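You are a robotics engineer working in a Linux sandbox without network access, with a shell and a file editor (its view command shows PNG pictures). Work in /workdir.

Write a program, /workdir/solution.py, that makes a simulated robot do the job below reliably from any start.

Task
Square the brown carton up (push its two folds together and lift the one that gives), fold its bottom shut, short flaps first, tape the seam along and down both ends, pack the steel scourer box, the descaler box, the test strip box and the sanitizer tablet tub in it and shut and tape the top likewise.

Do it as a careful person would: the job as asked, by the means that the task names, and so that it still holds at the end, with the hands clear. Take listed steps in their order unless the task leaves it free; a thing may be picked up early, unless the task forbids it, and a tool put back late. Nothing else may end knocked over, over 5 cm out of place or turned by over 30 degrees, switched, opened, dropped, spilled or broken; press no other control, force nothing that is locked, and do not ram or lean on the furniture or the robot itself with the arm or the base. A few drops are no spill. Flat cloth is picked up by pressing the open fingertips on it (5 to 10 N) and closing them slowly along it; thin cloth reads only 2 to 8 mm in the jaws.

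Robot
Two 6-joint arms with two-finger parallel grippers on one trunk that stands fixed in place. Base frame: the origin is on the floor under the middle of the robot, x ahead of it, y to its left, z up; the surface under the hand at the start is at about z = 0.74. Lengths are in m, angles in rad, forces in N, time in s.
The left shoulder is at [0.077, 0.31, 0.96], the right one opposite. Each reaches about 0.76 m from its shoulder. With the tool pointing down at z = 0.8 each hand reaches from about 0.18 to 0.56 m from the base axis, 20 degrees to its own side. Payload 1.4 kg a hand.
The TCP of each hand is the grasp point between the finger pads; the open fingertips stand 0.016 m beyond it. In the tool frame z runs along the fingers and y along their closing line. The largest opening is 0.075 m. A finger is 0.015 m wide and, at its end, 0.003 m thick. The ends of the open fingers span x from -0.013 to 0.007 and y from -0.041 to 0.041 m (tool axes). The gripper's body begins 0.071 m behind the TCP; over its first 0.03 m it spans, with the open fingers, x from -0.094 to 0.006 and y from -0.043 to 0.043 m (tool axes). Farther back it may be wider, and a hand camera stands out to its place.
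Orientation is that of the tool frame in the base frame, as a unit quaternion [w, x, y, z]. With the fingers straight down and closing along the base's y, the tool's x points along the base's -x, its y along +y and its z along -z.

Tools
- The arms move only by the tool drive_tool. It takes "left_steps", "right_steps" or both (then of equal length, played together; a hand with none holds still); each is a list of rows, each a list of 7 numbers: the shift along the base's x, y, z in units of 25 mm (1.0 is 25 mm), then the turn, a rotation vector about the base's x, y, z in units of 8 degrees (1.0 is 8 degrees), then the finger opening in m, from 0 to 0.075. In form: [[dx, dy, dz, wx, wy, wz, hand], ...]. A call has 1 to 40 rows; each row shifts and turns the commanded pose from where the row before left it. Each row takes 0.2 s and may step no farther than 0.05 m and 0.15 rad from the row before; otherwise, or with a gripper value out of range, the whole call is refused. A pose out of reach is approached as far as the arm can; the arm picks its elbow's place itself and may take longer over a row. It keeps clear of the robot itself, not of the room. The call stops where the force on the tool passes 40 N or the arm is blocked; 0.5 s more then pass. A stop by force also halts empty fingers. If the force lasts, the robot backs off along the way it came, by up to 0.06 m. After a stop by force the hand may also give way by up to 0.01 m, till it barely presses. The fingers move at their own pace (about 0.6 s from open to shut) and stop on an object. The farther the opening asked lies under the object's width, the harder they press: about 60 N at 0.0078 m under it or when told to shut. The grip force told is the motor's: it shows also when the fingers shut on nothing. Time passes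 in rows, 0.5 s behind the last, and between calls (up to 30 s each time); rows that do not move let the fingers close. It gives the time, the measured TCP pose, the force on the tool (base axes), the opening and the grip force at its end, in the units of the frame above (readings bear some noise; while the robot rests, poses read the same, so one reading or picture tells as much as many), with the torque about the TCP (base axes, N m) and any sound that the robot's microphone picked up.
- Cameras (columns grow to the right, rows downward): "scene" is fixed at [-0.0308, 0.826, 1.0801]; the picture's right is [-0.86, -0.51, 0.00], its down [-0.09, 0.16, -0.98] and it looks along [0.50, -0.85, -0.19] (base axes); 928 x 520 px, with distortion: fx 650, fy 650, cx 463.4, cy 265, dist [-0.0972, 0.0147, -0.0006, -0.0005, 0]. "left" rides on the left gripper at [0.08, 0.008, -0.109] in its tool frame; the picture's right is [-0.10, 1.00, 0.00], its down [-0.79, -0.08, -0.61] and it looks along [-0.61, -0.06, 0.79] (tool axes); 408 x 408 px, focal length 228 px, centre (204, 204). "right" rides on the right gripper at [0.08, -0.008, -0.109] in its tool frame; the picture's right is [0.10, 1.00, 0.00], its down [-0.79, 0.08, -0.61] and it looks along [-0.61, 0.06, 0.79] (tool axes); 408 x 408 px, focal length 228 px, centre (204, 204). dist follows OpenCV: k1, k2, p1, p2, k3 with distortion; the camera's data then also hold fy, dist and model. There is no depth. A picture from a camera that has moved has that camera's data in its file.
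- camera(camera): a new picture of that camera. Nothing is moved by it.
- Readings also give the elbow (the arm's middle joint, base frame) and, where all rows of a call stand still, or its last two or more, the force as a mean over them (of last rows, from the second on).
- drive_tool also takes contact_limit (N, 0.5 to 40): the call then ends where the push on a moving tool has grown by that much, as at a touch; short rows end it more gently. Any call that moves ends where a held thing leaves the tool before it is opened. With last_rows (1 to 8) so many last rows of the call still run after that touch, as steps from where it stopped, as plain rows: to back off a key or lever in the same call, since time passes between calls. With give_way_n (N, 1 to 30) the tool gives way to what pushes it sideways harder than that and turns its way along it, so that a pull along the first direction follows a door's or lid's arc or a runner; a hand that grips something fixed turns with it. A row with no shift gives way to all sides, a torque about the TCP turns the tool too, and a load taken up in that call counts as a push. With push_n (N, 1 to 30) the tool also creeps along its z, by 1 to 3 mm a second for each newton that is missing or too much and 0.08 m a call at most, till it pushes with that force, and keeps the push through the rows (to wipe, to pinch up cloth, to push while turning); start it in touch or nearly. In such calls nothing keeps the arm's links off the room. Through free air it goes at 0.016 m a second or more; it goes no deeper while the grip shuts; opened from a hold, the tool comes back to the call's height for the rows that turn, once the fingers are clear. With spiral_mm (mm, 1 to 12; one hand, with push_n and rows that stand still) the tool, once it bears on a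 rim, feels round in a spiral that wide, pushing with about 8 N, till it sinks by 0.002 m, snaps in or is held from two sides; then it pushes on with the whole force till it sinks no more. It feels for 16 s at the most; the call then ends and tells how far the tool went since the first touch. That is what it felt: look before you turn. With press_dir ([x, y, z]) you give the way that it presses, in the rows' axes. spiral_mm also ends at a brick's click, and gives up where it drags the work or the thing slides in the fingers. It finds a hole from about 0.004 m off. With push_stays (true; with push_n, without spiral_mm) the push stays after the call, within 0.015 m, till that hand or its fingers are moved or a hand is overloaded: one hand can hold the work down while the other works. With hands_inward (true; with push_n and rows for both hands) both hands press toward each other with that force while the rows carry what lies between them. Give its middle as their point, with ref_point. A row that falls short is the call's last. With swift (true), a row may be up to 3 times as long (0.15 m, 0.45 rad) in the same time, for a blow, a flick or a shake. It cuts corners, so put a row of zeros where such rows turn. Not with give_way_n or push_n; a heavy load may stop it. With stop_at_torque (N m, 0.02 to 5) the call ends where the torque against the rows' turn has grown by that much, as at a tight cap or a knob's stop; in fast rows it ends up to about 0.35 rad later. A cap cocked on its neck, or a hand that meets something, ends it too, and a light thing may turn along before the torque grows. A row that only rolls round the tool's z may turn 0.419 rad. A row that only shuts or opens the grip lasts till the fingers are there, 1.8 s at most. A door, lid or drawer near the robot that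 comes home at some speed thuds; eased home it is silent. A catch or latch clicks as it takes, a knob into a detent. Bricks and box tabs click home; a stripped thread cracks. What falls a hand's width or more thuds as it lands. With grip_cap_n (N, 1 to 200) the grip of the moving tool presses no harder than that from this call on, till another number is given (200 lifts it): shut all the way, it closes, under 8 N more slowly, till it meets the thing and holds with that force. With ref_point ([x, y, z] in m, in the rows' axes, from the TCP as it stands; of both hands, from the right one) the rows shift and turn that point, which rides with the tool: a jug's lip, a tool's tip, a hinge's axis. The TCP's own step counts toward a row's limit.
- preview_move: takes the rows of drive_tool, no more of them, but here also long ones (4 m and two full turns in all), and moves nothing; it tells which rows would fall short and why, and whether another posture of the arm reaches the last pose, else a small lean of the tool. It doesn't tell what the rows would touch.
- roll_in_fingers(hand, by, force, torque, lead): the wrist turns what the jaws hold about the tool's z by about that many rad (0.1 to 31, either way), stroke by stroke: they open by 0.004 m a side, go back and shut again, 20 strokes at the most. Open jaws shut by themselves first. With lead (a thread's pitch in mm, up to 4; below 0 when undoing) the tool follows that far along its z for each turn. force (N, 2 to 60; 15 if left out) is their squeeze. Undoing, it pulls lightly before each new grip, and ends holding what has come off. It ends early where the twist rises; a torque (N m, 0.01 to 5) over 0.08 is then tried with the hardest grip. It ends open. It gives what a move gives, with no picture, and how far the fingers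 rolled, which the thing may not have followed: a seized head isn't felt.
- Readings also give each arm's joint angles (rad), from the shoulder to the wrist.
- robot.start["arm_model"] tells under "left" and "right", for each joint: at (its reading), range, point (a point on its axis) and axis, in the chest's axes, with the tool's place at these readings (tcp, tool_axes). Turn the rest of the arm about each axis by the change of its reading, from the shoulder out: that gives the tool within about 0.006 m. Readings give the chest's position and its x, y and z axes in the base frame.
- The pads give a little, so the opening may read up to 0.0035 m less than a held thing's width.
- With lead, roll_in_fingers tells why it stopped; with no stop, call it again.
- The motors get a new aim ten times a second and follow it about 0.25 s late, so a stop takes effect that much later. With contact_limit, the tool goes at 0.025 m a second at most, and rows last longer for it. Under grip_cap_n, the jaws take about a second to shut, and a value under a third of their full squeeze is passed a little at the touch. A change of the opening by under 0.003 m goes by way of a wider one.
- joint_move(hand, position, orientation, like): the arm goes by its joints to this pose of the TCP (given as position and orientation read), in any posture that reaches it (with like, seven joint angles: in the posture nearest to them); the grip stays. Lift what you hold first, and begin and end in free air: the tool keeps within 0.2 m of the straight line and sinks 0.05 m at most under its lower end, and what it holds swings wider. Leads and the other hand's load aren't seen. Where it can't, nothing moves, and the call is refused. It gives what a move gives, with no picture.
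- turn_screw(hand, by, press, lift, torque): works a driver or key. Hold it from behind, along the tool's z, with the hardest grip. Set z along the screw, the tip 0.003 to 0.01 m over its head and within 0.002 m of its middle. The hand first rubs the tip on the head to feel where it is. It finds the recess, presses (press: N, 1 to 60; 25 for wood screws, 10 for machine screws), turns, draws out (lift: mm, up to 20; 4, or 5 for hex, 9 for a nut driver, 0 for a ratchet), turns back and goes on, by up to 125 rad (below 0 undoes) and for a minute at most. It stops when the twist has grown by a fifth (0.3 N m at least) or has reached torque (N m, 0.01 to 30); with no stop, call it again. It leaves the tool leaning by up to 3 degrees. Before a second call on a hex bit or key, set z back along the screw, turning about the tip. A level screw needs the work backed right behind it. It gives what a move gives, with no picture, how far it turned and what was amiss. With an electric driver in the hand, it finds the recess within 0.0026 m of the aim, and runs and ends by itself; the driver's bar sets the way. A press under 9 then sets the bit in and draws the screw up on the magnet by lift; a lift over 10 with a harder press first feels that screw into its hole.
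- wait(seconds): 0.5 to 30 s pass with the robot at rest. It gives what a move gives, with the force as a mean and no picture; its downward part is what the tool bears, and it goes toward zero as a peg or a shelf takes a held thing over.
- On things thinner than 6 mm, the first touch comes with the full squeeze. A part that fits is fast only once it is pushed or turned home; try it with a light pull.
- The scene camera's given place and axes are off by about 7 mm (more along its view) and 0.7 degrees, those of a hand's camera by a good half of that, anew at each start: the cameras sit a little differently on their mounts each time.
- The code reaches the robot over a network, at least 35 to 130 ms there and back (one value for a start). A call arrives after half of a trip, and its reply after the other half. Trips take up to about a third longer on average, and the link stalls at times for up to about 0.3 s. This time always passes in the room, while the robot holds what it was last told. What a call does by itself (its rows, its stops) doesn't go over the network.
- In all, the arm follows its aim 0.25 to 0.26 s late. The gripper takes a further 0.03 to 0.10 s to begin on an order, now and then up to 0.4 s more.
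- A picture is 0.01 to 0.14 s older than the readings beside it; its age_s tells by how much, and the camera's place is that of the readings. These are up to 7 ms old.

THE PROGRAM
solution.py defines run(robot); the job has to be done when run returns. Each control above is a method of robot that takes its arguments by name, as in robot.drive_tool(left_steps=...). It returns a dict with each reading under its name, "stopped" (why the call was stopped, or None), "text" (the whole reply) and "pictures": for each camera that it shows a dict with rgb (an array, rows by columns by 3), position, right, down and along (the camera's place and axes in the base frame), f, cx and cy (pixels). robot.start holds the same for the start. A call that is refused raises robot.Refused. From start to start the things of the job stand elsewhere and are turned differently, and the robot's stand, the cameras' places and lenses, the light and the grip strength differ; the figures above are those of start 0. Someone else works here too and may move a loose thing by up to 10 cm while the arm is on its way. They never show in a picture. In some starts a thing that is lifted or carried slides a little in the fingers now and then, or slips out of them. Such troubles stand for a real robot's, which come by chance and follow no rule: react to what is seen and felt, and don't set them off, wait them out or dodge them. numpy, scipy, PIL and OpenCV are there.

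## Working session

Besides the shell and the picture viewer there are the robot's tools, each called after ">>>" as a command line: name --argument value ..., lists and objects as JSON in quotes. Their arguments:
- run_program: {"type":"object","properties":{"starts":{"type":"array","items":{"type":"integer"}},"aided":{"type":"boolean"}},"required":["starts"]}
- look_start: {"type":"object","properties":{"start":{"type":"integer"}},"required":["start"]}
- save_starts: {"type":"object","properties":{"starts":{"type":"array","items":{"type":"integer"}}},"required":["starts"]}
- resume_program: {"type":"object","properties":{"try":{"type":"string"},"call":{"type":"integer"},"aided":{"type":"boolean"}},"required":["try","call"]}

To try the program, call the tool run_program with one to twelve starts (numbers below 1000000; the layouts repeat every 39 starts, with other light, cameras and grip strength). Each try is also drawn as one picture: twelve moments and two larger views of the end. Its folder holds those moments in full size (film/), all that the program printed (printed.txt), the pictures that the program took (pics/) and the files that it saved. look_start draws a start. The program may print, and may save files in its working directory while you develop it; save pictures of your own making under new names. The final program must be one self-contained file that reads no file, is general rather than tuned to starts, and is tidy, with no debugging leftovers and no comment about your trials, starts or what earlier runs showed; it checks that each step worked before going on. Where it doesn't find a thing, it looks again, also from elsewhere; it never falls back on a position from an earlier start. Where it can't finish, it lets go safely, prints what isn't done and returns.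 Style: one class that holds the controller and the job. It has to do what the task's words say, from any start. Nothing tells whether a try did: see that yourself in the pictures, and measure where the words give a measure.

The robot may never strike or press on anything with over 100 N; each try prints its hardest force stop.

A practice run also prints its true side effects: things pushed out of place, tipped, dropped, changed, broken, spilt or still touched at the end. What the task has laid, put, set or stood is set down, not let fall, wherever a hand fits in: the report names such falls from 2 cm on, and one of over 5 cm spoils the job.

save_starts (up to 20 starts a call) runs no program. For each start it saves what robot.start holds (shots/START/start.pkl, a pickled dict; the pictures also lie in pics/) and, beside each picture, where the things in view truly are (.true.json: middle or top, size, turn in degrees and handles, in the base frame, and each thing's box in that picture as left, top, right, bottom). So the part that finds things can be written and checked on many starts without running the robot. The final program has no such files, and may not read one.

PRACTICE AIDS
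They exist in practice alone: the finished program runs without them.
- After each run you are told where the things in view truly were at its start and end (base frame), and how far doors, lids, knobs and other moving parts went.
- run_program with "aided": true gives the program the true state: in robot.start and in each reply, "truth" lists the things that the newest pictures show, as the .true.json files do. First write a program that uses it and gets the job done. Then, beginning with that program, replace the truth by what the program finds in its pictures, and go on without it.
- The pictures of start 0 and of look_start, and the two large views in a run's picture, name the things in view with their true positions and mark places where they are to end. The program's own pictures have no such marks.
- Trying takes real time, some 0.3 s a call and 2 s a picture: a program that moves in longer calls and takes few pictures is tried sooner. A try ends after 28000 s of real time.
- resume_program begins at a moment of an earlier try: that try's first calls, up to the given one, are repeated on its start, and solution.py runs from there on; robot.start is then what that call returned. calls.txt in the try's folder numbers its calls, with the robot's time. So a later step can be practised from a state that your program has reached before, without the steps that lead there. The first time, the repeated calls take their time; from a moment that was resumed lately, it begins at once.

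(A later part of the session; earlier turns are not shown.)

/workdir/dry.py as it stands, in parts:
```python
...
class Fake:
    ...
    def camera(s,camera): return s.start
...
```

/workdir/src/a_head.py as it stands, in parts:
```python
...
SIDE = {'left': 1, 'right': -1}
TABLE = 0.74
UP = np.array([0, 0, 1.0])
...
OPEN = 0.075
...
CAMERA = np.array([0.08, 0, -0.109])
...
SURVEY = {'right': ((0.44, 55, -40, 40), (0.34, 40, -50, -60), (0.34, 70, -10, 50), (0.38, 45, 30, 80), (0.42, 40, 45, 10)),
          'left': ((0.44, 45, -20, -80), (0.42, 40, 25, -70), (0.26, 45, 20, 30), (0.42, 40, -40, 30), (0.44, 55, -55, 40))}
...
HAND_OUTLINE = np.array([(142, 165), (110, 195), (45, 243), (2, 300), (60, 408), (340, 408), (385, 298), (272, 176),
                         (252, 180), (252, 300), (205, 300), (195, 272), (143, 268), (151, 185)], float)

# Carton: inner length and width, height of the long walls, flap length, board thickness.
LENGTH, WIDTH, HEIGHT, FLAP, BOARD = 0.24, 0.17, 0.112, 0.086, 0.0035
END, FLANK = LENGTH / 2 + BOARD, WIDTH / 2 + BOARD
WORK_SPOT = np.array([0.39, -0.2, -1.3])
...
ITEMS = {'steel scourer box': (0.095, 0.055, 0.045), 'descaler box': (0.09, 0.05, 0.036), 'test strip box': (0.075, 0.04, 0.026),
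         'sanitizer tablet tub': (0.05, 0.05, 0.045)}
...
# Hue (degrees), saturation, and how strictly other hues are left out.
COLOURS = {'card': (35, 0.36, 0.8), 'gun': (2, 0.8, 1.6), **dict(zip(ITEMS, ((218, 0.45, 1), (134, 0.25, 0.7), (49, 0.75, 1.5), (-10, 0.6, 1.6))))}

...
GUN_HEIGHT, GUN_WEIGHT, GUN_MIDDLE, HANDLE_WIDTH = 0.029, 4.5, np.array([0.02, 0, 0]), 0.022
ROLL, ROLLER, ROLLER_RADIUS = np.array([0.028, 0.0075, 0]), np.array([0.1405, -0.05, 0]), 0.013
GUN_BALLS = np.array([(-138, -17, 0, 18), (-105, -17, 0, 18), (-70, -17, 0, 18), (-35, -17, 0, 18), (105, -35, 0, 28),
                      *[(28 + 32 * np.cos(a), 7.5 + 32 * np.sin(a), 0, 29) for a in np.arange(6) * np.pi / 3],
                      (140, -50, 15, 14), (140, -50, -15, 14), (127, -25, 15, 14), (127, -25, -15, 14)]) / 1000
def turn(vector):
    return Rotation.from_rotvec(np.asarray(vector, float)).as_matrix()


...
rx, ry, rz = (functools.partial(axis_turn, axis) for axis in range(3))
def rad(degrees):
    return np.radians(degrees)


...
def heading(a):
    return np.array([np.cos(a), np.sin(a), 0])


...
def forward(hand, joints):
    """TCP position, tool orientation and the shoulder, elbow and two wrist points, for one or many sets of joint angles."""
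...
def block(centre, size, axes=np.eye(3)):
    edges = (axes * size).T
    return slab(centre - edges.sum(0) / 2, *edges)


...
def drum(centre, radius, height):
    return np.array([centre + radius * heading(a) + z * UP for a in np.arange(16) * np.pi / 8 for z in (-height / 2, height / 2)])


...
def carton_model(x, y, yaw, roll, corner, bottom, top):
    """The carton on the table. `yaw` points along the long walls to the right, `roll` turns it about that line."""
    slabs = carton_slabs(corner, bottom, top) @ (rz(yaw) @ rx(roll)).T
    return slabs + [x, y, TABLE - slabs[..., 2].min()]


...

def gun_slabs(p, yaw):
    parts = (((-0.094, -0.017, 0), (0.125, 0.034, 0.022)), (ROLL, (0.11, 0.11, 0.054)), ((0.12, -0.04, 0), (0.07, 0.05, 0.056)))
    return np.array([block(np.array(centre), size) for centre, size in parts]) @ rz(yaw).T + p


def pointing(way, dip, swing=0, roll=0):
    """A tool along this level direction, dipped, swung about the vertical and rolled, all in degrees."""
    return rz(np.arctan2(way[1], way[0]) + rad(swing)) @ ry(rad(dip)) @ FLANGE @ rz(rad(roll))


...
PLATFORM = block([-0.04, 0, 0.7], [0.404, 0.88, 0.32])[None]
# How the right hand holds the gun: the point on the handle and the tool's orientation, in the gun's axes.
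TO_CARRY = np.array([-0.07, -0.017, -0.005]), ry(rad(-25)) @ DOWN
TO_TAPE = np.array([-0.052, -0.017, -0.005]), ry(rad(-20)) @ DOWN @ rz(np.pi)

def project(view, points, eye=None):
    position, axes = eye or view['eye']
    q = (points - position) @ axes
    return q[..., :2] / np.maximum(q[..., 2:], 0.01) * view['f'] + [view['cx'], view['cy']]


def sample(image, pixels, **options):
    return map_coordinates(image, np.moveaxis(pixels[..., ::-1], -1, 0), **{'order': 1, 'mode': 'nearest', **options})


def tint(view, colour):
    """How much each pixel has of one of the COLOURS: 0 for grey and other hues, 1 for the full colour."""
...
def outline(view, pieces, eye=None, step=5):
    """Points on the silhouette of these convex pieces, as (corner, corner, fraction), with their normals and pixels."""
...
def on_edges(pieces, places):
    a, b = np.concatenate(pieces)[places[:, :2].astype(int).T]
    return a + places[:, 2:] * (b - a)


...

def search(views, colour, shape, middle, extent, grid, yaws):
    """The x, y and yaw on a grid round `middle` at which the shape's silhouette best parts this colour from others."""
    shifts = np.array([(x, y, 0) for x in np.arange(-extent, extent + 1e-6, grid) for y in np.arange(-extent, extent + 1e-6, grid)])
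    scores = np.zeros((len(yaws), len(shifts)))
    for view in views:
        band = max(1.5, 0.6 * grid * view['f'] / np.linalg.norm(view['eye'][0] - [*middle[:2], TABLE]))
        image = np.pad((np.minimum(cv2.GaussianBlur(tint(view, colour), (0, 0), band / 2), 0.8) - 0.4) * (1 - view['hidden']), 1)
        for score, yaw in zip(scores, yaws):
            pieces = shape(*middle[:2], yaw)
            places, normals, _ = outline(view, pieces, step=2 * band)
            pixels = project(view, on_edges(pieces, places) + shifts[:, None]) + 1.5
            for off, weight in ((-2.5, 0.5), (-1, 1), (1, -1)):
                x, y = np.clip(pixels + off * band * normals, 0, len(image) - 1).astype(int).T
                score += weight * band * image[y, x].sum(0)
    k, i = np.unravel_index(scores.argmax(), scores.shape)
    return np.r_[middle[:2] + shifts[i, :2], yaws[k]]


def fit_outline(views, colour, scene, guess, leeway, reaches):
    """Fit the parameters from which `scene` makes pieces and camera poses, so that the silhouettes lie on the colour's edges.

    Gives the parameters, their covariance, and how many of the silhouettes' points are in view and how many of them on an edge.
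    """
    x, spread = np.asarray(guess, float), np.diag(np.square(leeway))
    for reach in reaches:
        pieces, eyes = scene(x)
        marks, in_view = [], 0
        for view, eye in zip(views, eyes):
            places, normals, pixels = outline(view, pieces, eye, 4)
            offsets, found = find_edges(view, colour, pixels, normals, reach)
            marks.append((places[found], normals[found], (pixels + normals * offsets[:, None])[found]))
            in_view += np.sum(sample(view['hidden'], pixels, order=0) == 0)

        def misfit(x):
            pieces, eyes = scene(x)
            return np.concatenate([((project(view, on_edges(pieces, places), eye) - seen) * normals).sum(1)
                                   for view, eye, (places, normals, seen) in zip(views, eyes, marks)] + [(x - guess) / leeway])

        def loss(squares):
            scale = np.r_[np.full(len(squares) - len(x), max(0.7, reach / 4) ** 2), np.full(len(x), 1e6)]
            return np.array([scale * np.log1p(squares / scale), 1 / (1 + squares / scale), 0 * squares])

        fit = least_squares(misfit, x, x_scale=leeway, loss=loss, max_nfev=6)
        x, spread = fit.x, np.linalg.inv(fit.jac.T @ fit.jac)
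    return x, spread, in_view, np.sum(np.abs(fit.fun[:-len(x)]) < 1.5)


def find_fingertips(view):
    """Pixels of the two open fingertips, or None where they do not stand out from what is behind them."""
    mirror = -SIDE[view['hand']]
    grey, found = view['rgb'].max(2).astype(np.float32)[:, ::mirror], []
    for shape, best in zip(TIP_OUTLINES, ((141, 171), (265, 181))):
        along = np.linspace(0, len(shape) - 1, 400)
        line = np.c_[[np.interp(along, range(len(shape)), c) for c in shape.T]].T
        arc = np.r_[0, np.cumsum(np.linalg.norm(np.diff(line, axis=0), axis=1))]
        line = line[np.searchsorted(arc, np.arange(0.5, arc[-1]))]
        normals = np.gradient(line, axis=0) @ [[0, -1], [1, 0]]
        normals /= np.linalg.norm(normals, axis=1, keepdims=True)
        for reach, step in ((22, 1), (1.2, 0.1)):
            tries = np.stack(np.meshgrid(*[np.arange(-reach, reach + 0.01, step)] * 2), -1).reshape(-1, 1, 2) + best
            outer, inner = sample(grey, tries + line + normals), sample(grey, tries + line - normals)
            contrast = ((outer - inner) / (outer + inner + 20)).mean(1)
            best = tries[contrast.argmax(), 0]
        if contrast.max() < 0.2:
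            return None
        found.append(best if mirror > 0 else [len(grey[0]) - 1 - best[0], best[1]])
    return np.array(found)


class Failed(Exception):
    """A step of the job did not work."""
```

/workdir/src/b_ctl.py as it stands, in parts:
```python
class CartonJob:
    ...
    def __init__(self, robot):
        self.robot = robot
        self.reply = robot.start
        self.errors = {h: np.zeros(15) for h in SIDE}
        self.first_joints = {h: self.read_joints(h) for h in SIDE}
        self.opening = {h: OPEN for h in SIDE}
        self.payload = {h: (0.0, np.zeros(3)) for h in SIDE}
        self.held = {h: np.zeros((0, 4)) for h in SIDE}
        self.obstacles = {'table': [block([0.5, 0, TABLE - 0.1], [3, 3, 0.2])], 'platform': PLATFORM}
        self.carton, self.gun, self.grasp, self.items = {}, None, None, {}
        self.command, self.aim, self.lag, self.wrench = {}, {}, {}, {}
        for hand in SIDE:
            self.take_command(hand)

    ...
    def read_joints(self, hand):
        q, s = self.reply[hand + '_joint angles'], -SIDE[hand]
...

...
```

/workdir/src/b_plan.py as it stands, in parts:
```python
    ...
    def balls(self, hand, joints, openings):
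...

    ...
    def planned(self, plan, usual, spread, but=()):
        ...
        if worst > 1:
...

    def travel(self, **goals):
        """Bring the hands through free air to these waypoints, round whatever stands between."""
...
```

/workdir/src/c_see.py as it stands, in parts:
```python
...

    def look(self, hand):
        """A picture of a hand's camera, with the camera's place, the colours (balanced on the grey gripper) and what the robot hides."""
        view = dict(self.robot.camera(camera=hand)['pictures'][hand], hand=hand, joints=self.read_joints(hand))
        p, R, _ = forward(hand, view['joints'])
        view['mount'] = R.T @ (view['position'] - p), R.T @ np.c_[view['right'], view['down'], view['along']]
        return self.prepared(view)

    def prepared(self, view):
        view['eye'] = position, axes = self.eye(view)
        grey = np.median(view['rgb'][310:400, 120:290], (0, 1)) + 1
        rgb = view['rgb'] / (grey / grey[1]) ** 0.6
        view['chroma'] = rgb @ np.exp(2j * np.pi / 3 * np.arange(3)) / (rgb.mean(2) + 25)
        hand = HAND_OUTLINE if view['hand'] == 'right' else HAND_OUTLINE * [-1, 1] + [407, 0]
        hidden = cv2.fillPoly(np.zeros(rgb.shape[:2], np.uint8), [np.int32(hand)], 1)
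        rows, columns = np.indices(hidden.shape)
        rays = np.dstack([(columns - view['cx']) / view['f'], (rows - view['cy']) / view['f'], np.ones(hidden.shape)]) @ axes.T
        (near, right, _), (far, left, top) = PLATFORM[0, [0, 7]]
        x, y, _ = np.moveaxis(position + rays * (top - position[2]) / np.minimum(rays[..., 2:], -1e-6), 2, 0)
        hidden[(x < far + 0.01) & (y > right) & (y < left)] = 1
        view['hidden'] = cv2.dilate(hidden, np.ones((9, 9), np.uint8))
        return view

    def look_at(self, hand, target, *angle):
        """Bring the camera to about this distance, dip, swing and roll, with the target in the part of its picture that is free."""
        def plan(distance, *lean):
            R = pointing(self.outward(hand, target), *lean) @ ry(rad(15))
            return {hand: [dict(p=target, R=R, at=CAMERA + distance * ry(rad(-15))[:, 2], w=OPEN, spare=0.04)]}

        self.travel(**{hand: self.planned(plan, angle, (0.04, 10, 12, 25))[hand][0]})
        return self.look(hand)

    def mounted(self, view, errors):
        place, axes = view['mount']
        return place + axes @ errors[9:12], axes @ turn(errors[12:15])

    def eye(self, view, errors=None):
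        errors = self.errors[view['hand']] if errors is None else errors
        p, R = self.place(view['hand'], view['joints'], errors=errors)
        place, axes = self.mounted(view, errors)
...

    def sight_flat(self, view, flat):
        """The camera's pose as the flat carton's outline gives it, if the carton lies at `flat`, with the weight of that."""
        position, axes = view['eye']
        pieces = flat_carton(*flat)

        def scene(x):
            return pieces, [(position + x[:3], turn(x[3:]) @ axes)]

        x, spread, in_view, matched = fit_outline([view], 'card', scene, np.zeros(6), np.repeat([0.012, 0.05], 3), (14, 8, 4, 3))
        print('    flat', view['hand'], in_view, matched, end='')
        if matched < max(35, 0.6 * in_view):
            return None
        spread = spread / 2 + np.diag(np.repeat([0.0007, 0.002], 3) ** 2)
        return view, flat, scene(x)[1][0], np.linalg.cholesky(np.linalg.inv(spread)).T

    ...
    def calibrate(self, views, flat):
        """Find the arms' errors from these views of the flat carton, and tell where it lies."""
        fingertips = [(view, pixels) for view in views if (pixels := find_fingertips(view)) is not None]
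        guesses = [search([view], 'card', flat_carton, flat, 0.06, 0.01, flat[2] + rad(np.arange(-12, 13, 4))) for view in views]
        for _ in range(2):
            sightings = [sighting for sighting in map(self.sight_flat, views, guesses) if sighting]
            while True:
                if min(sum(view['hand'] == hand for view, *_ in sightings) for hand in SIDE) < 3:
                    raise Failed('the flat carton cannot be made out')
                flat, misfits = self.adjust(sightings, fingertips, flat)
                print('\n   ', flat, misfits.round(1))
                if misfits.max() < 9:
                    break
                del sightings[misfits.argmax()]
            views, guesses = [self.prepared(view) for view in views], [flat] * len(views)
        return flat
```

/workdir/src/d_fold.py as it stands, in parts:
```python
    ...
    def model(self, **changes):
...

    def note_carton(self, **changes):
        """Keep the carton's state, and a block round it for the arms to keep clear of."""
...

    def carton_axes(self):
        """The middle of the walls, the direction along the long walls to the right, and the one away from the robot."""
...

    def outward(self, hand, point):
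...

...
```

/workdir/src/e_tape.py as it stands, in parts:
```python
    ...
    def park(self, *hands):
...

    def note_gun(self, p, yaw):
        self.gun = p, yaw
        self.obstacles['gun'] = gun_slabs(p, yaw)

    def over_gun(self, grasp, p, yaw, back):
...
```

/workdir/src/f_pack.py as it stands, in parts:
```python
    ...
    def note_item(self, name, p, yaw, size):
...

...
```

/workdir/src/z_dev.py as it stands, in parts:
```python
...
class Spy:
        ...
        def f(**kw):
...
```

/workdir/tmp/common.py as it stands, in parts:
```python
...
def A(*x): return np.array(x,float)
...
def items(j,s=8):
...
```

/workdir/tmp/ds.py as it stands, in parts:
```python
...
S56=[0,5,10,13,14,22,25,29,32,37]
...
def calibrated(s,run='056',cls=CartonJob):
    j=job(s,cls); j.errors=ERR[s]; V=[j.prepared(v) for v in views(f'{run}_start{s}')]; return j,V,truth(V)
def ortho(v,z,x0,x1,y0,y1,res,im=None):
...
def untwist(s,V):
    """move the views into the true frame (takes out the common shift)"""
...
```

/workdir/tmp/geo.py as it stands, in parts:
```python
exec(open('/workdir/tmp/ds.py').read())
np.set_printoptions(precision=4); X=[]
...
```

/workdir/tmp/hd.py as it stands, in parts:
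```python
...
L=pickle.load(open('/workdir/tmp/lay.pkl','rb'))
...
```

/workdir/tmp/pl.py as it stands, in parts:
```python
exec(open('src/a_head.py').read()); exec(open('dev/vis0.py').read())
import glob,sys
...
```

```bash
cd /workdir
python3 - <<'E'
s=open('src/a_head.py').read()
s=s.replace("COLOURS = {'card': (35, 0.36, 0.8), 'gun': (2, 0.8, 1.6), **dict(zip(ITEMS, ((218, 0.45, 1), (134, 0.25, 0.7), (49, 0.75, 1.5), (-10, 0.6, 1.6))))}",
"""COLOURS = {'card': (35, 0.36, 0.8), 'gun': (2, 0.8, 1.6), 'floor': (15, 0.4, 2.5),
           **dict(zip(ITEMS, ((218, 0.45, 1), (134, 0.25, 0.7), (49, 0.75, 1.5), (-10, 0.6, 1.6))))}""")
s=s.replace("ROLL, ROLLER, ROLLER_RADIUS = np.array([0.028, 0.0075, 0])","ROLL, ROLLER, ROLLER_RADIUS = np.array([0.0376, 0.0077, 0])")
s=s.replace("*[(28 + 32 * np.cos(a), 7.5 + 32 * np.sin(a), 0, 29)","*[(37 + 32 * np.cos(a), 7.5 + 32 * np.sin(a), 0, 29)")
s=s.replace("np.array([-0.07, -0.017, -0.005])","np.array([-0.07, -0.019, -0.005])").replace("np.array([-0.052, -0.017, -0.005])","np.array([-0.052, -0.019, -0.005])")
a=s.index("def gun_slabs("); b=s.index("def pointing(")
s=s[:a]+'''def gun_slabs(x, y, yaw):
    parts = (((-0.088, -0.02, 0), (0.13, 0.022, 0.028)), (ROLL, (0.11, 0.11, 0.054)), ((0.12, -0.04, 0), (0.07, 0.05, 0.056)))
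    return np.array([block(np.array(centre), size) for centre, size in parts]) @ rz(yaw).T + [x, y, TABLE + GUN_HEIGHT]


def gun_reds(x, y, yaw):
    """The red parts of the tape gun: the hub of its roll, and its handle."""
    parts = drum(ROLL + 0.0245 * UP, 0.0375, 0.001), block(np.array([-0.0875, -0.02, 0]), (0.127, 0.021, 0.027))
    return [part @ rz(yaw).T + [x, y, TABLE + GUN_HEIGHT] for part in parts]


def item_pieces(size, x, y, yaw):
    """The coloured part of an item: a whole box, or the lid of the round tub."""
    if size[0] == size[1]:
        return [drum(np.array([x, y, TABLE + size[2] - 0.0065]), size[0] / 2 - 0.0005, 0.011)]
    return [block(np.array([x, y, TABLE + size[2] / 2]), size, rz(yaw))]


def leaflet(x, y, yaw):
    """The leaning sheet, from the middle of its foot."""
    axes = rz(yaw) @ rx(rad(64))
    return [block([x, y, TABLE] + 0.148 * axes[:, 1], (0.425, 0.296, 0.003), axes)]


'''+s[b:]
a=s.index("def search("); b=s.index("def fit_outline(")
s=s[:a]+'''def contrast(views, colour, pieces, shifts, grid):
    """How well the silhouette parts this colour from others, at each of these shifts, which lie `grid` apart."""
    score = np.zeros(len(shifts))
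    for view in views:
        band = max(2, round(0.6 * grid * view['f'] / np.linalg.norm(view['eye'][0] - pieces[0][0])))
        if (colour, band) not in view:
            blurred = cv2.GaussianBlur(tint(view, colour), (0, 0), band / 2)
            view[colour, band] = np.pad((np.minimum(blurred, 0.8) - 0.4) * (1 - view['hidden']), 1)
        image = view[colour, band]
        places, normals, _ = outline(view, pieces, step=2 * band)
        pixels = project(view, on_edges(pieces, places) + shifts[:, None]) + 1.5
        for off, weight in ((-2.5, 0.5), (-1, 1), (1, -1)):
            x, y = np.clip(pixels + off * band * normals, 0, len(image) - 1).astype(int).T
            score += weight * band * image[y, x].sum(0)
    return score


def search(views, colour, shape, middle, extent, grid, yaws):
    """The best contrast that the shape has on a grid round `middle`, and its x, y and yaw there."""
    steps = np.arange(-extent, extent + 1e-6, grid)
    shifts = np.array([(x, y, 0) for x in steps for y in steps])
    scores = np.array([contrast(views, colour, shape(*middle[:2], yaw), shifts, grid) for yaw in yaws])
    k, i = np.unravel_index(scores.argmax(), scores.shape)
    return scores.max(), np.r_[middle[:2] + shifts[i, :2], yaws[k]]


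'''+s[b:]
s=s.replace('''def find_fingertips(''','''def fit_shape(views, colour, shape, guess, leeway, reaches=(8, 4, 3)):
    """The shape's parameters that fit these views, how many points of its silhouette lie on an edge, and their share of those in view."""
    x, _, in_view, matched = fit_outline(views, colour, lambda x: (shape(*x), [view['eye'] for view in views]), guess, leeway, reaches)
    return x, matched, matched / max(in_view, 1)


def find_fingertips(''')
s=s.replace('''def sample(image''','''def on_plane(view, pixels, height):
    """Where the rays through these pixels meet a level plane."""
    position, axes = view['eye']
    rays = np.concatenate([(pixels - [view['cx'], view['cy']]) / view['f'], np.ones_like(pixels[..., :1])], -1) @ axes.T
    return position + rays * (height - position[2]) / np.minimum(rays[..., 2:], -1e-6)


def in_sight(view, points):
    """The pixels of these points, and whether the picture shows them."""
    pixels = project(view, points)
    return pixels, sample(view['hidden'], pixels, order=0, mode='constant', cval=1) == 0


def sample(image''')
s=s.replace('''
# Carton: inner length''','''
# Views of the standing carton from its two ends, tried in turn.
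END_VIEWS = (dict(left=(0.45, 42, -25, -70), right=(0.42, 44, 36, 65)), dict(left=(0.45, 50, -10, 0), right=(0.42, 55, 10, 0)))

# Carton: inner length''')
open('src/a_head.py','w').write(s)

s=open('src/c_see.py').read()
a=s.index("    def look(self"); b=s.index("    def mounted(")
s=s[:a]+'''    def look(self, hand):
        """A picture of a hand's camera, with its colours balanced on the grey gripper."""
        view = dict(self.robot.camera(camera=hand)['pictures'][hand], hand=hand, joints=self.read_joints(hand))
        p, R, _ = forward(hand, view['joints'])
        view['mount'] = R.T @ (view['position'] - p), R.T @ np.c_[view['right'], view['down'], view['along']]
        other = 'left' if hand == 'right' else 'right'
        view['other arm'] = self.balls(other, self.read_joints(other)[None], [self.opening[other]])
        return self.placed(view)

    def placed(self, view):
        """The view with the camera's place in the room, and with a mask of what the robot itself hides."""
        grey = np.median(view['rgb'][310:400, 120:290], (0, 1)) + 1
        rgb = view['rgb'] / (grey / grey[1]) ** 0.6
        view['chroma'] = rgb @ np.exp(2j * np.pi / 3 * np.arange(3)) / (rgb.mean(2) + 25)
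        view['eye'] = position, axes = self.eye(view)
        hand = HAND_OUTLINE if view['hand'] == 'right' else HAND_OUTLINE * [-1, 1] + [407, 0]
        hidden = cv2.fillPoly(np.zeros(view['rgb'].shape[:2], np.uint8), [np.int32(hand)], 1)
        (_, right, _), (front, left, top) = PLATFORM[0, [0, 7]]
        x, y, _ = np.moveaxis(on_plane(view, np.dstack(np.indices(hidden.shape)[::-1]), top), 2, 0)
        hidden[(x < front + 0.01) & (y > right) & (y < left)] = 1
        (centres,), radii, _ = view['other arm']
        for pixel, radius, depth in zip(project(view, centres), radii, (centres - position) @ axes[:, 2]):
            if depth > 0.1:
                cv2.circle(hidden, np.int32(pixel).tolist(), int(view['f'] * radius / depth), 1, -1)
        view['hidden'] = cv2.dilate(hidden, np.ones((9, 9), np.uint8))
        return view

    def look_at(self, target, **angles):
        """Bring cameras to about this distance, dip, swing and roll, with the target in the free part of their pictures."""
        def plan(*x):
            return {hand: [dict(p=target, R=pointing(self.outward(hand, target), *lean) @ ry(rad(15)), w=OPEN, spare=0.04,
                                at=CAMERA + distance * ry(rad(-15))[:, 2])] for hand, (distance, *lean) in zip(angles, np.reshape(x, (-1, 4)))}

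        paths = self.planned(plan, np.ravel([*angles.values()]), [0.04, 10, 12, 25] * len(angles))
        self.travel(**{hand: path[0] for hand, path in paths.items()})
        return [self.look(hand) for hand in angles]

'''+s[b:]
s=s.replace("self.prepared(view) for","self.placed(view) for").replace("flat[2] + rad(np.arange(-12, 13, 4))) for view","flat[2] + rad(np.arange(-12, 13, 4)))[1] for view")
s=s.replace("        print('    flat', view['hand'], in_view, matched, end='')\n","").replace("                print('\\n   ', flat, misfits.round(1))\n","")
s+='''
    # ------------------------------------------------------------------ finding things

    def survey(self):
        """Calibrate both arms on the flat carton, and find the table's edge, the leaflet, the gun and the items."""
        self.obstacles['unseen'] = [block([0.5, 0, TABLE], [1, 2, 0.12])]
        self.park(*SIDE)
        flat, views = WORK_SPOT, []
        for hand, angles in SURVEY.items():
            for angle in angles:
                views += self.look_at(np.r_[flat[:2], TABLE], **{hand: angle})
                if len(views) in (1, len(angles)):
                    _, flat = search(views, 'card', flat_carton, WORK_SPOT + 0.04, 0.24, 0.02, rad(np.arange(-135, -35, 6)))
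            if hand == 'right':
                self.park(hand)
        x, y, yaw = self.calibrate(views, flat)
        self.note_carton(x=x, y=y, yaw=yaw, roll=-np.pi / 2, corner=rad(2), bottom=np.zeros(4), top=np.zeros(4))
        self.make_out_table(views)
        if not self.make_out_gun(views[:len(SURVEY['right'])], np.r_[x, y, 0] + 0.29 * heading(yaw), 0):
            raise Failed('the tape gun cannot be found')
        self.find_items(views[len(SURVEY['right']):])
        self.park('left')
        self.gun_home = self.gun
        del self.obstacles['unseen']

    def make_out_table(self, views):
        """Find where the floor shows in front of the table, and the white leaflet behind the carton."""
        grid = np.stack(np.meshgrid(np.arange(0.15, 0.55, 0.005), np.arange(-0.35, 0.1, 0.01), [TABLE], indexing='ij'), -1)[:, :, 0]
        ending = np.zeros(len(grid) - 3)
        for view in views:
            pixels, shown = in_sight(view, grid)
            floor, light = sample(tint(view, 'floor'), pixels) > 0.6, view['rgb'].min(2)
            ending += (floor[:-3] & ~floor[3:] & shown[:-3] & shown[3:]).sum(1)
            steel = sample(light, pixels)[shown & (np.abs(sample(view['chroma'], pixels)) < 0.07)]
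            view['paper'] = np.clip((light / np.median(steel) - 1.05) / 0.4, 0, 1.2) if len(steel) > 20 else np.zeros(light.shape)
        self.edge = grid[ending.argmax() + 2, 0, 0] if ending.max() > 20 else PLATFORM[..., 0].max()
        _, guess = search(views, 'paper', leaflet, np.array([0.68, self.carton['y']]), 0.15, 0.015, rad(np.arange(-115, -64, 5)))
        self.obstacles['leaflet'] = leaflet(*fit_shape(views, 'paper', leaflet, guess, (0.02, 0.02, 0.1))[0])

    def make_out_gun(self, views, near, yaw):
        """Note the gun if these views show it about there; tells whether they do."""
        _, guess = search(views, 'gun', gun_reds, near, 0.13, 0.01, yaw + rad(np.arange(-36, 37, 6)))
        pose, matched, share = fit_shape(views, 'gun', gun_reds, guess, (0.02, 0.02, 0.2))
        if matched >= 40 and share > 0.5:
            self.note_gun(pose)
        return matched >= 40 and share > 0.5

    def make_out_item(self, views, name):
        """Note the item where these views show it best, on its bottom or on its side; tells whether they show it."""
        length, width, height = ITEMS[name]
        finds = []
        for view in views:
            _, _, stats, centroids = cv2.connectedComponentsWithStats(np.uint8(tint(view, name) > 0.5) * (1 - view['hidden']))
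            for area, p in zip(stats[1:, 4], on_plane(view, centroids[1:], TABLE + 0.7 * height)):
                pixel = np.linalg.norm(p - view['eye'][0]) / view['f']
                if 0.25 < area * pixel ** 2 / (length * width) < 4 and pixel < 0.004 and 0.1 < p[0] < 0.9:
                    for size, trust in (((length, width, height), 1), ((length, height, width), 0.8))[:1 + (length > width)]:
                        shape = functools.partial(item_pieces, size)
                        _, guess = search([view], name, shape, p, 0.03, 0.005, rad(np.arange(0, 180 if length > width else 1, 15)))
                        pose, matched, share = fit_shape([view], name, shape, guess, (0.02, 0.02, 0.3), (5, 3, 2))
                        whole = in_sight(view, shape(*pose)[0])[1].mean()
                        if matched >= 8 and share > 0.65 and whole > 0.45:
                            finds.append((trust * whole * share ** 2 / pixel, pose, size))
        if finds:
            _, (x, y, yaw), size = max(finds, key=lambda find: find[0])
            self.note_item(name, np.array([x, y, TABLE]), yaw, size)
        return bool(finds)

    def find_items(self, views=()):
        """Find the items that are still to be packed, from more and more places if need be."""
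        missing = [name for name in self.unpacked if not self.make_out_item(views, name)]
        beside = self.carton_axes()[0][1] + 0.28
        for hand, x, y, angle in (('left', 0.56, beside, (0.36, 60, 0, -70)), ('left', 0.3, beside, (0.33, 75, -20, -40)),
                                  ('left', 0.45, beside + 0.1, (0.42, 65, 0, 40)), ('right', 0.45, beside - 0.3, (0.42, 60, 0, 0))):
            if missing:
                with contextlib.suppress(Failed):
                    views = self.look_at(np.array([x, y, TABLE]), **{hand: angle})
                    missing = [name for name in missing if not self.make_out_item(views, name)]
        if missing:
            raise Failed(f'the {missing[0]} cannot be found')

    def make_out_carton(self, views, otherwise):
        """Note the carton's pose and folds as these views show them; tells whether they do.

        `otherwise` holds the ways in which it may differ from what is believed of it.
        """
        finds = []
        for changes in ({}, *otherwise):
            state = {**self.carton, **changes}
            score, (state['x'], state['y'], state['yaw']) = search(
                views, 'card', lambda x, y, yaw: carton_model(**dict(state, x=x, y=y, yaw=yaw)),
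                np.array([state['x'], state['y']]), 0.12, 0.015, state['yaw'] + rad(np.arange(-35, 36, 7)))
            finds.append((score, state))
        _, state = max(finds, key=lambda find: find[0])
        standing, end = abs(np.cos(state['roll'])) > 0.5, 'top' if np.cos(state['roll']) > 0 else 'bottom'

        def shape(x, y, yaw, corner, *folds):
            return carton_model(**dict(state, x=x, y=y, yaw=yaw, corner=corner, **{end: folds}))

        x = np.r_[state['x'], state['y'], state['yaw'], state['corner'], state[end]]
        leeway = np.r_[0.02, 0.02, 0.2, 0.02 if self.squared else 0.2, np.full(4, 0.03)]
        x, *_ = fit_shape(views, 'card', shape, x, leeway, (10, 5))
        for k in range(4, 8 if standing else 4):
            tries = [np.r_[x[:k], angle, x[k + 1:]] for angle in (x[k], *rad(np.arange(0, 91, 10)))]
            scores = [contrast(views, 'card', shape(*y), np.zeros((1, 3)), 0.007)[0] + 3 * (y is tries[0]) for y in tries]
            x = tries[np.argmax(scores)]
        x, matched, share = fit_shape(views, 'card', shape, x, leeway, (5, 3))
        self.info = matched, round(share, 2)
        if matched < 50 or share < 0.55:
            return False
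        self.note_carton(**dict(state, x=x[0], y=x[1], yaw=x[2], corner=x[3], **{end: x[4:]}))
        return True

    def find_carton(self, *otherwise):
        """Look at the carton with each free hand, and at what else shows."""
        hands = [hand for hand in SIDE if not len(self.held[hand])]
        for angles in END_VIEWS:
            views = self.look_at(self.model().mean((0, 1)), **{hand: angles[hand] for hand in hands})
            if self.make_out_carton(views, otherwise):
                for name in self.unpacked:
                    self.make_out_item(views, name)
                return views
        raise Failed('the carton cannot be made out')
'''
open('src/c_see.py','w').write(s)
s=open('src/b_ctl.py').read()
s=s.replace("""        self.carton, self.gun, self.grasp, self.items = {}, None, None, {}
""","""        self.carton, self.items, self.unpacked, self.squared = {}, {}, list(ITEMS), False
        self.edge = self.gun = self.gun_home = self.gun_stand = self.grasp = None
""")
open('src/b_ctl.py','w').write(s)
s=open('src/e_tape.py').read()
s=s.replace('''    def note_gun(self, p, yaw):
        self.gun = p, yaw
        self.obstacles['gun'] = gun_slabs(p, yaw)
''','''    def note_gun(self, pose):
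        self.gun = pose
        self.obstacles['gun'] = gun_slabs(*pose)
''')
open('src/e_tape.py','w').write(s)
s=open('tmp/ds.py').read()
s=s.replace("V=[j.prepared(v) for v in","V=[j.placed({'other arm':(np.zeros((1,0,3)),[],[]),**v}) for v in")
open('tmp/ds.py','w').write(s)
E
cat > tmp/per1.py <<'E'
exec(open('/workdir/tmp/ds.py').read())
np.set_printoptions(precision=3)
for s in S56:
    j,V,T=calibrated(s); untwist(s,V); t=time.time(); f=A(*L[s]['m'][:2],rad(L[s]['yaw']))
    j.note_carton(x=f[0],y=f[1],yaw=f[2],roll=-np.pi/2,corner=rad(2),bottom=np.zeros(4),top=np.zeros(4))
    j.make_out_table(V[:5]+V[6:11]); lf=j.obstacles['leaflet'][0]; foot=lf[lf[:,2]<.75].mean(0); tl=T.get('carton leaflet')
    print(s,'edge %.3f (%.3f)'%(j.edge,j.edge-T['blue tea towel']['centre'][0]),'leaf',foot[:2],(A(*tl['centre'])-.0875*heading(rad(tl['yaw']+90)))[:2] if tl else '','%.1fs'%(time.time()-t),end=' '); t=time.time()
    g=T['red tape gun']; g=A(*g['centre'][:2],rad(g['yaw']))
    for W in (V[:5],V[5:6]): ok=j.make_out_gun(W,A(*f[:2],0)+.29*heading(f[2]),0); print('gun',((j.gun-g)*[1e3,1e3,57]).round() if ok else None,end=' ')
    print('%.1fs'%(time.time()-t)); t=time.time()
    for W in (V[6:11],V[11:12],V[12:]):
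        for n in ITEMS:
            ok=j.make_out_item(W,n)
            if ok: p,yaw,sz=j.items[n]; print('  ',n[:4],((p-T[n]['centre'])[:2]*1e3).round(),round((np.degrees(yaw)-T[n]['yaw']+90)%180-90) if sz[0]>sz[1] else '','' if sz==ITEMS[n] else 'SIDE',end='')
            else: print('  ',n[:4],'none',end='')
        print(' %.1fs'%(time.time()-t)); t=time.time()
E
python3 tmp/per1.py
```

```text
0 edge 0.290 (-0.192) leaf [ 0.744 -0.206]  0.5s gun [3. 6. 1.] gun [-1. -2.  1.] 0.3s
   stee [-6.  0.] 0    desc none   test [-5.  3.] 0    sani [-134. -583.]   0.6s
   stee [-8.  1.] 0    desc [-10.   5.] 1    test [-8.  4.] 1    sani [-9.  7.]   0.2s
   stee [-7.  2.] 1    desc [-6. 11.] 2    test [-6.  8.] 3    sani [-3. 15.]   0.3s
5 edge 0.290 (-0.192) leaf [ 0.708 -0.214]  0.4s gun [2. 1. 0.] gun [ 3. -5. -1.] 0.2s
   stee none   desc none   test [-1. -0.] 0    sani [6. 6.]   0.4s
   stee none   desc [-8.  6.] -2    test [-7.  6.] 1    sani none 0.2s
   stee none   desc [-3.  3.] 6    test [-1.  6.] -1    sani [0. 9.]   0.2s
10 edge 0.195 (-0.187) leaf [ 0.635 -0.256] [ 0.636 -0.254] 0.4s gun [2. 2. 0.] gun [-1. -2. -0.] 0.3s
   stee none   desc none   test [-2.  1.] 0    sani [ -48. -564.]   0.5s
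   stee none   desc [-7.  6.] 1    test [-3.  2.] 1    sani [-4.  5.]   0.1s
   stee [-1. -3.] 3    desc [4. 5.] 0    test none   sani [3. 7.]   0.2s
13 edge 0.240 (-0.192) leaf [ 0.648 -0.213] [ 0.65  -0.207] 0.4s gun [-0.  2. -0.] gun [ 0. -2. -1.] 0.3s
   stee none   desc none   test none   sani [-114. -647.]   0.6s
   stee [ 1. -4.] 1    desc [-0.  3.] 1    test [-4.  3.] 1 SIDE   sani [-8.  8.]   0.2s
   stee none   desc [ 1. -2.] 1    test [ 1. -3.] 1    sani [-320. -571.]   0.2s
14 edge 0.162 (-0.170) leaf [ 0.617 -0.327]  0.4s gun None gun None 0.2s
   stee none   desc none   test none   sani [ 0. -1.]   0.5s
   stee none   desc [-9.  7.] 0    test none   sani none 0.1s
   stee [-8.  8.] 2    desc [ 1. 14.] 0    test none   sani [ -49. -501.]   0.2s
22 edge 0.162 (-0.170) leaf [ 0.575 -0.244] [ 0.575 -0.244] 0.4s gun [ 4.  2. -1.] gun [ 3. -1. -0.] 0.3s
   stee [ 1. -0.] -2    desc none   test none   sani [-126. -595.]   0.4s
   stee none   desc [-4.  6.] 1    test [-2.  5.] 1    sani [-6.  7.]   0.1s
   stee none   desc [ 3. 12.] 1    test [ 2. 12.] 5    sani [-159. -574.]   0.2s
25 edge 0.190 (-0.192) leaf [ 0.631 -0.084]  0.4s gun [-1.  2. -2.] gun [ 0. -3. -0.] 0.3s
   stee [2. 0.] -2    desc none   test none   sani [ -15. -624.]   0.4s
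   stee none   desc [-10.   5.] -1    test [-3.  5.] -1    sani [-6.  5.]   0.1s
   stee [ 1. 15.] -1    desc [14. 27.] -1    test [ 3. 25.] -3    sani [ -54. -597.]   0.2s
29 edge 0.290 (-0.192) leaf [ 0.769 -0.271]  0.5s gun None gun None 0.2s
   stee none   desc none   test [-5.  2.] 1    sani [6. 5.]   0.6s
   stee [-6.  3.] 0    desc [-7.  4.] -1    test [-6.  4.] 1    sani [-8.  4.]   0.2s
   stee [-0. -2.] -1    desc [-1.  0.] 1    test [-1.  1.] 2    sani [1. 3.]   0.3s
32 edge 0.195 (-0.187) leaf [ 0.609 -0.283] [ 0.608 -0.28 ] 0.4s gun [-4.  5. -3.] gun [-1. -2. -1.] 0.3s
   stee [5. 3.] -2    desc [-0.  2.] -1    test [-21.  -6.] 89    sani [-153. -601.]   0.7s
   stee none   desc [-3.  5.] -1    test [-1.  5.] 0    sani [-7.  5.]   0.1s
   stee [2. 3.] -1    desc [4. 3.] 0    test none   sani [7. 5.]   0.2s
37 edge 0.240 (-0.192) leaf [ 0.711 -0.   ]  0.5s gun [ 1.  1. -0.] gun [ 13. -18.  29.] 0.3s
   stee none   desc none   test none   sani [5. 4.]   0.4s
   stee [-7.  4.] 0    desc [-8.  6.] 2    test [-7.  5.] 1    sani [-8.  8.]   0.2s
   stee none   desc [-6.  3.] 0    test [-5.  2.] 1    sani [-5.  4.]   0.2s
```

```bash
cd /workdir && ls && wc -l src/*.py
```

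```text
__pycache__
b.sh
crop.py
dev
dry.py
last.sh
mk.sh
mont.py
pics
r.sh
runs
shots
solution.py
src
src_old_1820
start0
tmp
  444 src/a_head.py
  163 src/b_ctl.py
   77 src/b_plan.py
  225 src/c_see.py
  202 src/d_fold.py
  112 src/e_tape.py
  126 src/f_pack.py
   73 src/z_dev.py
 1422 total
```

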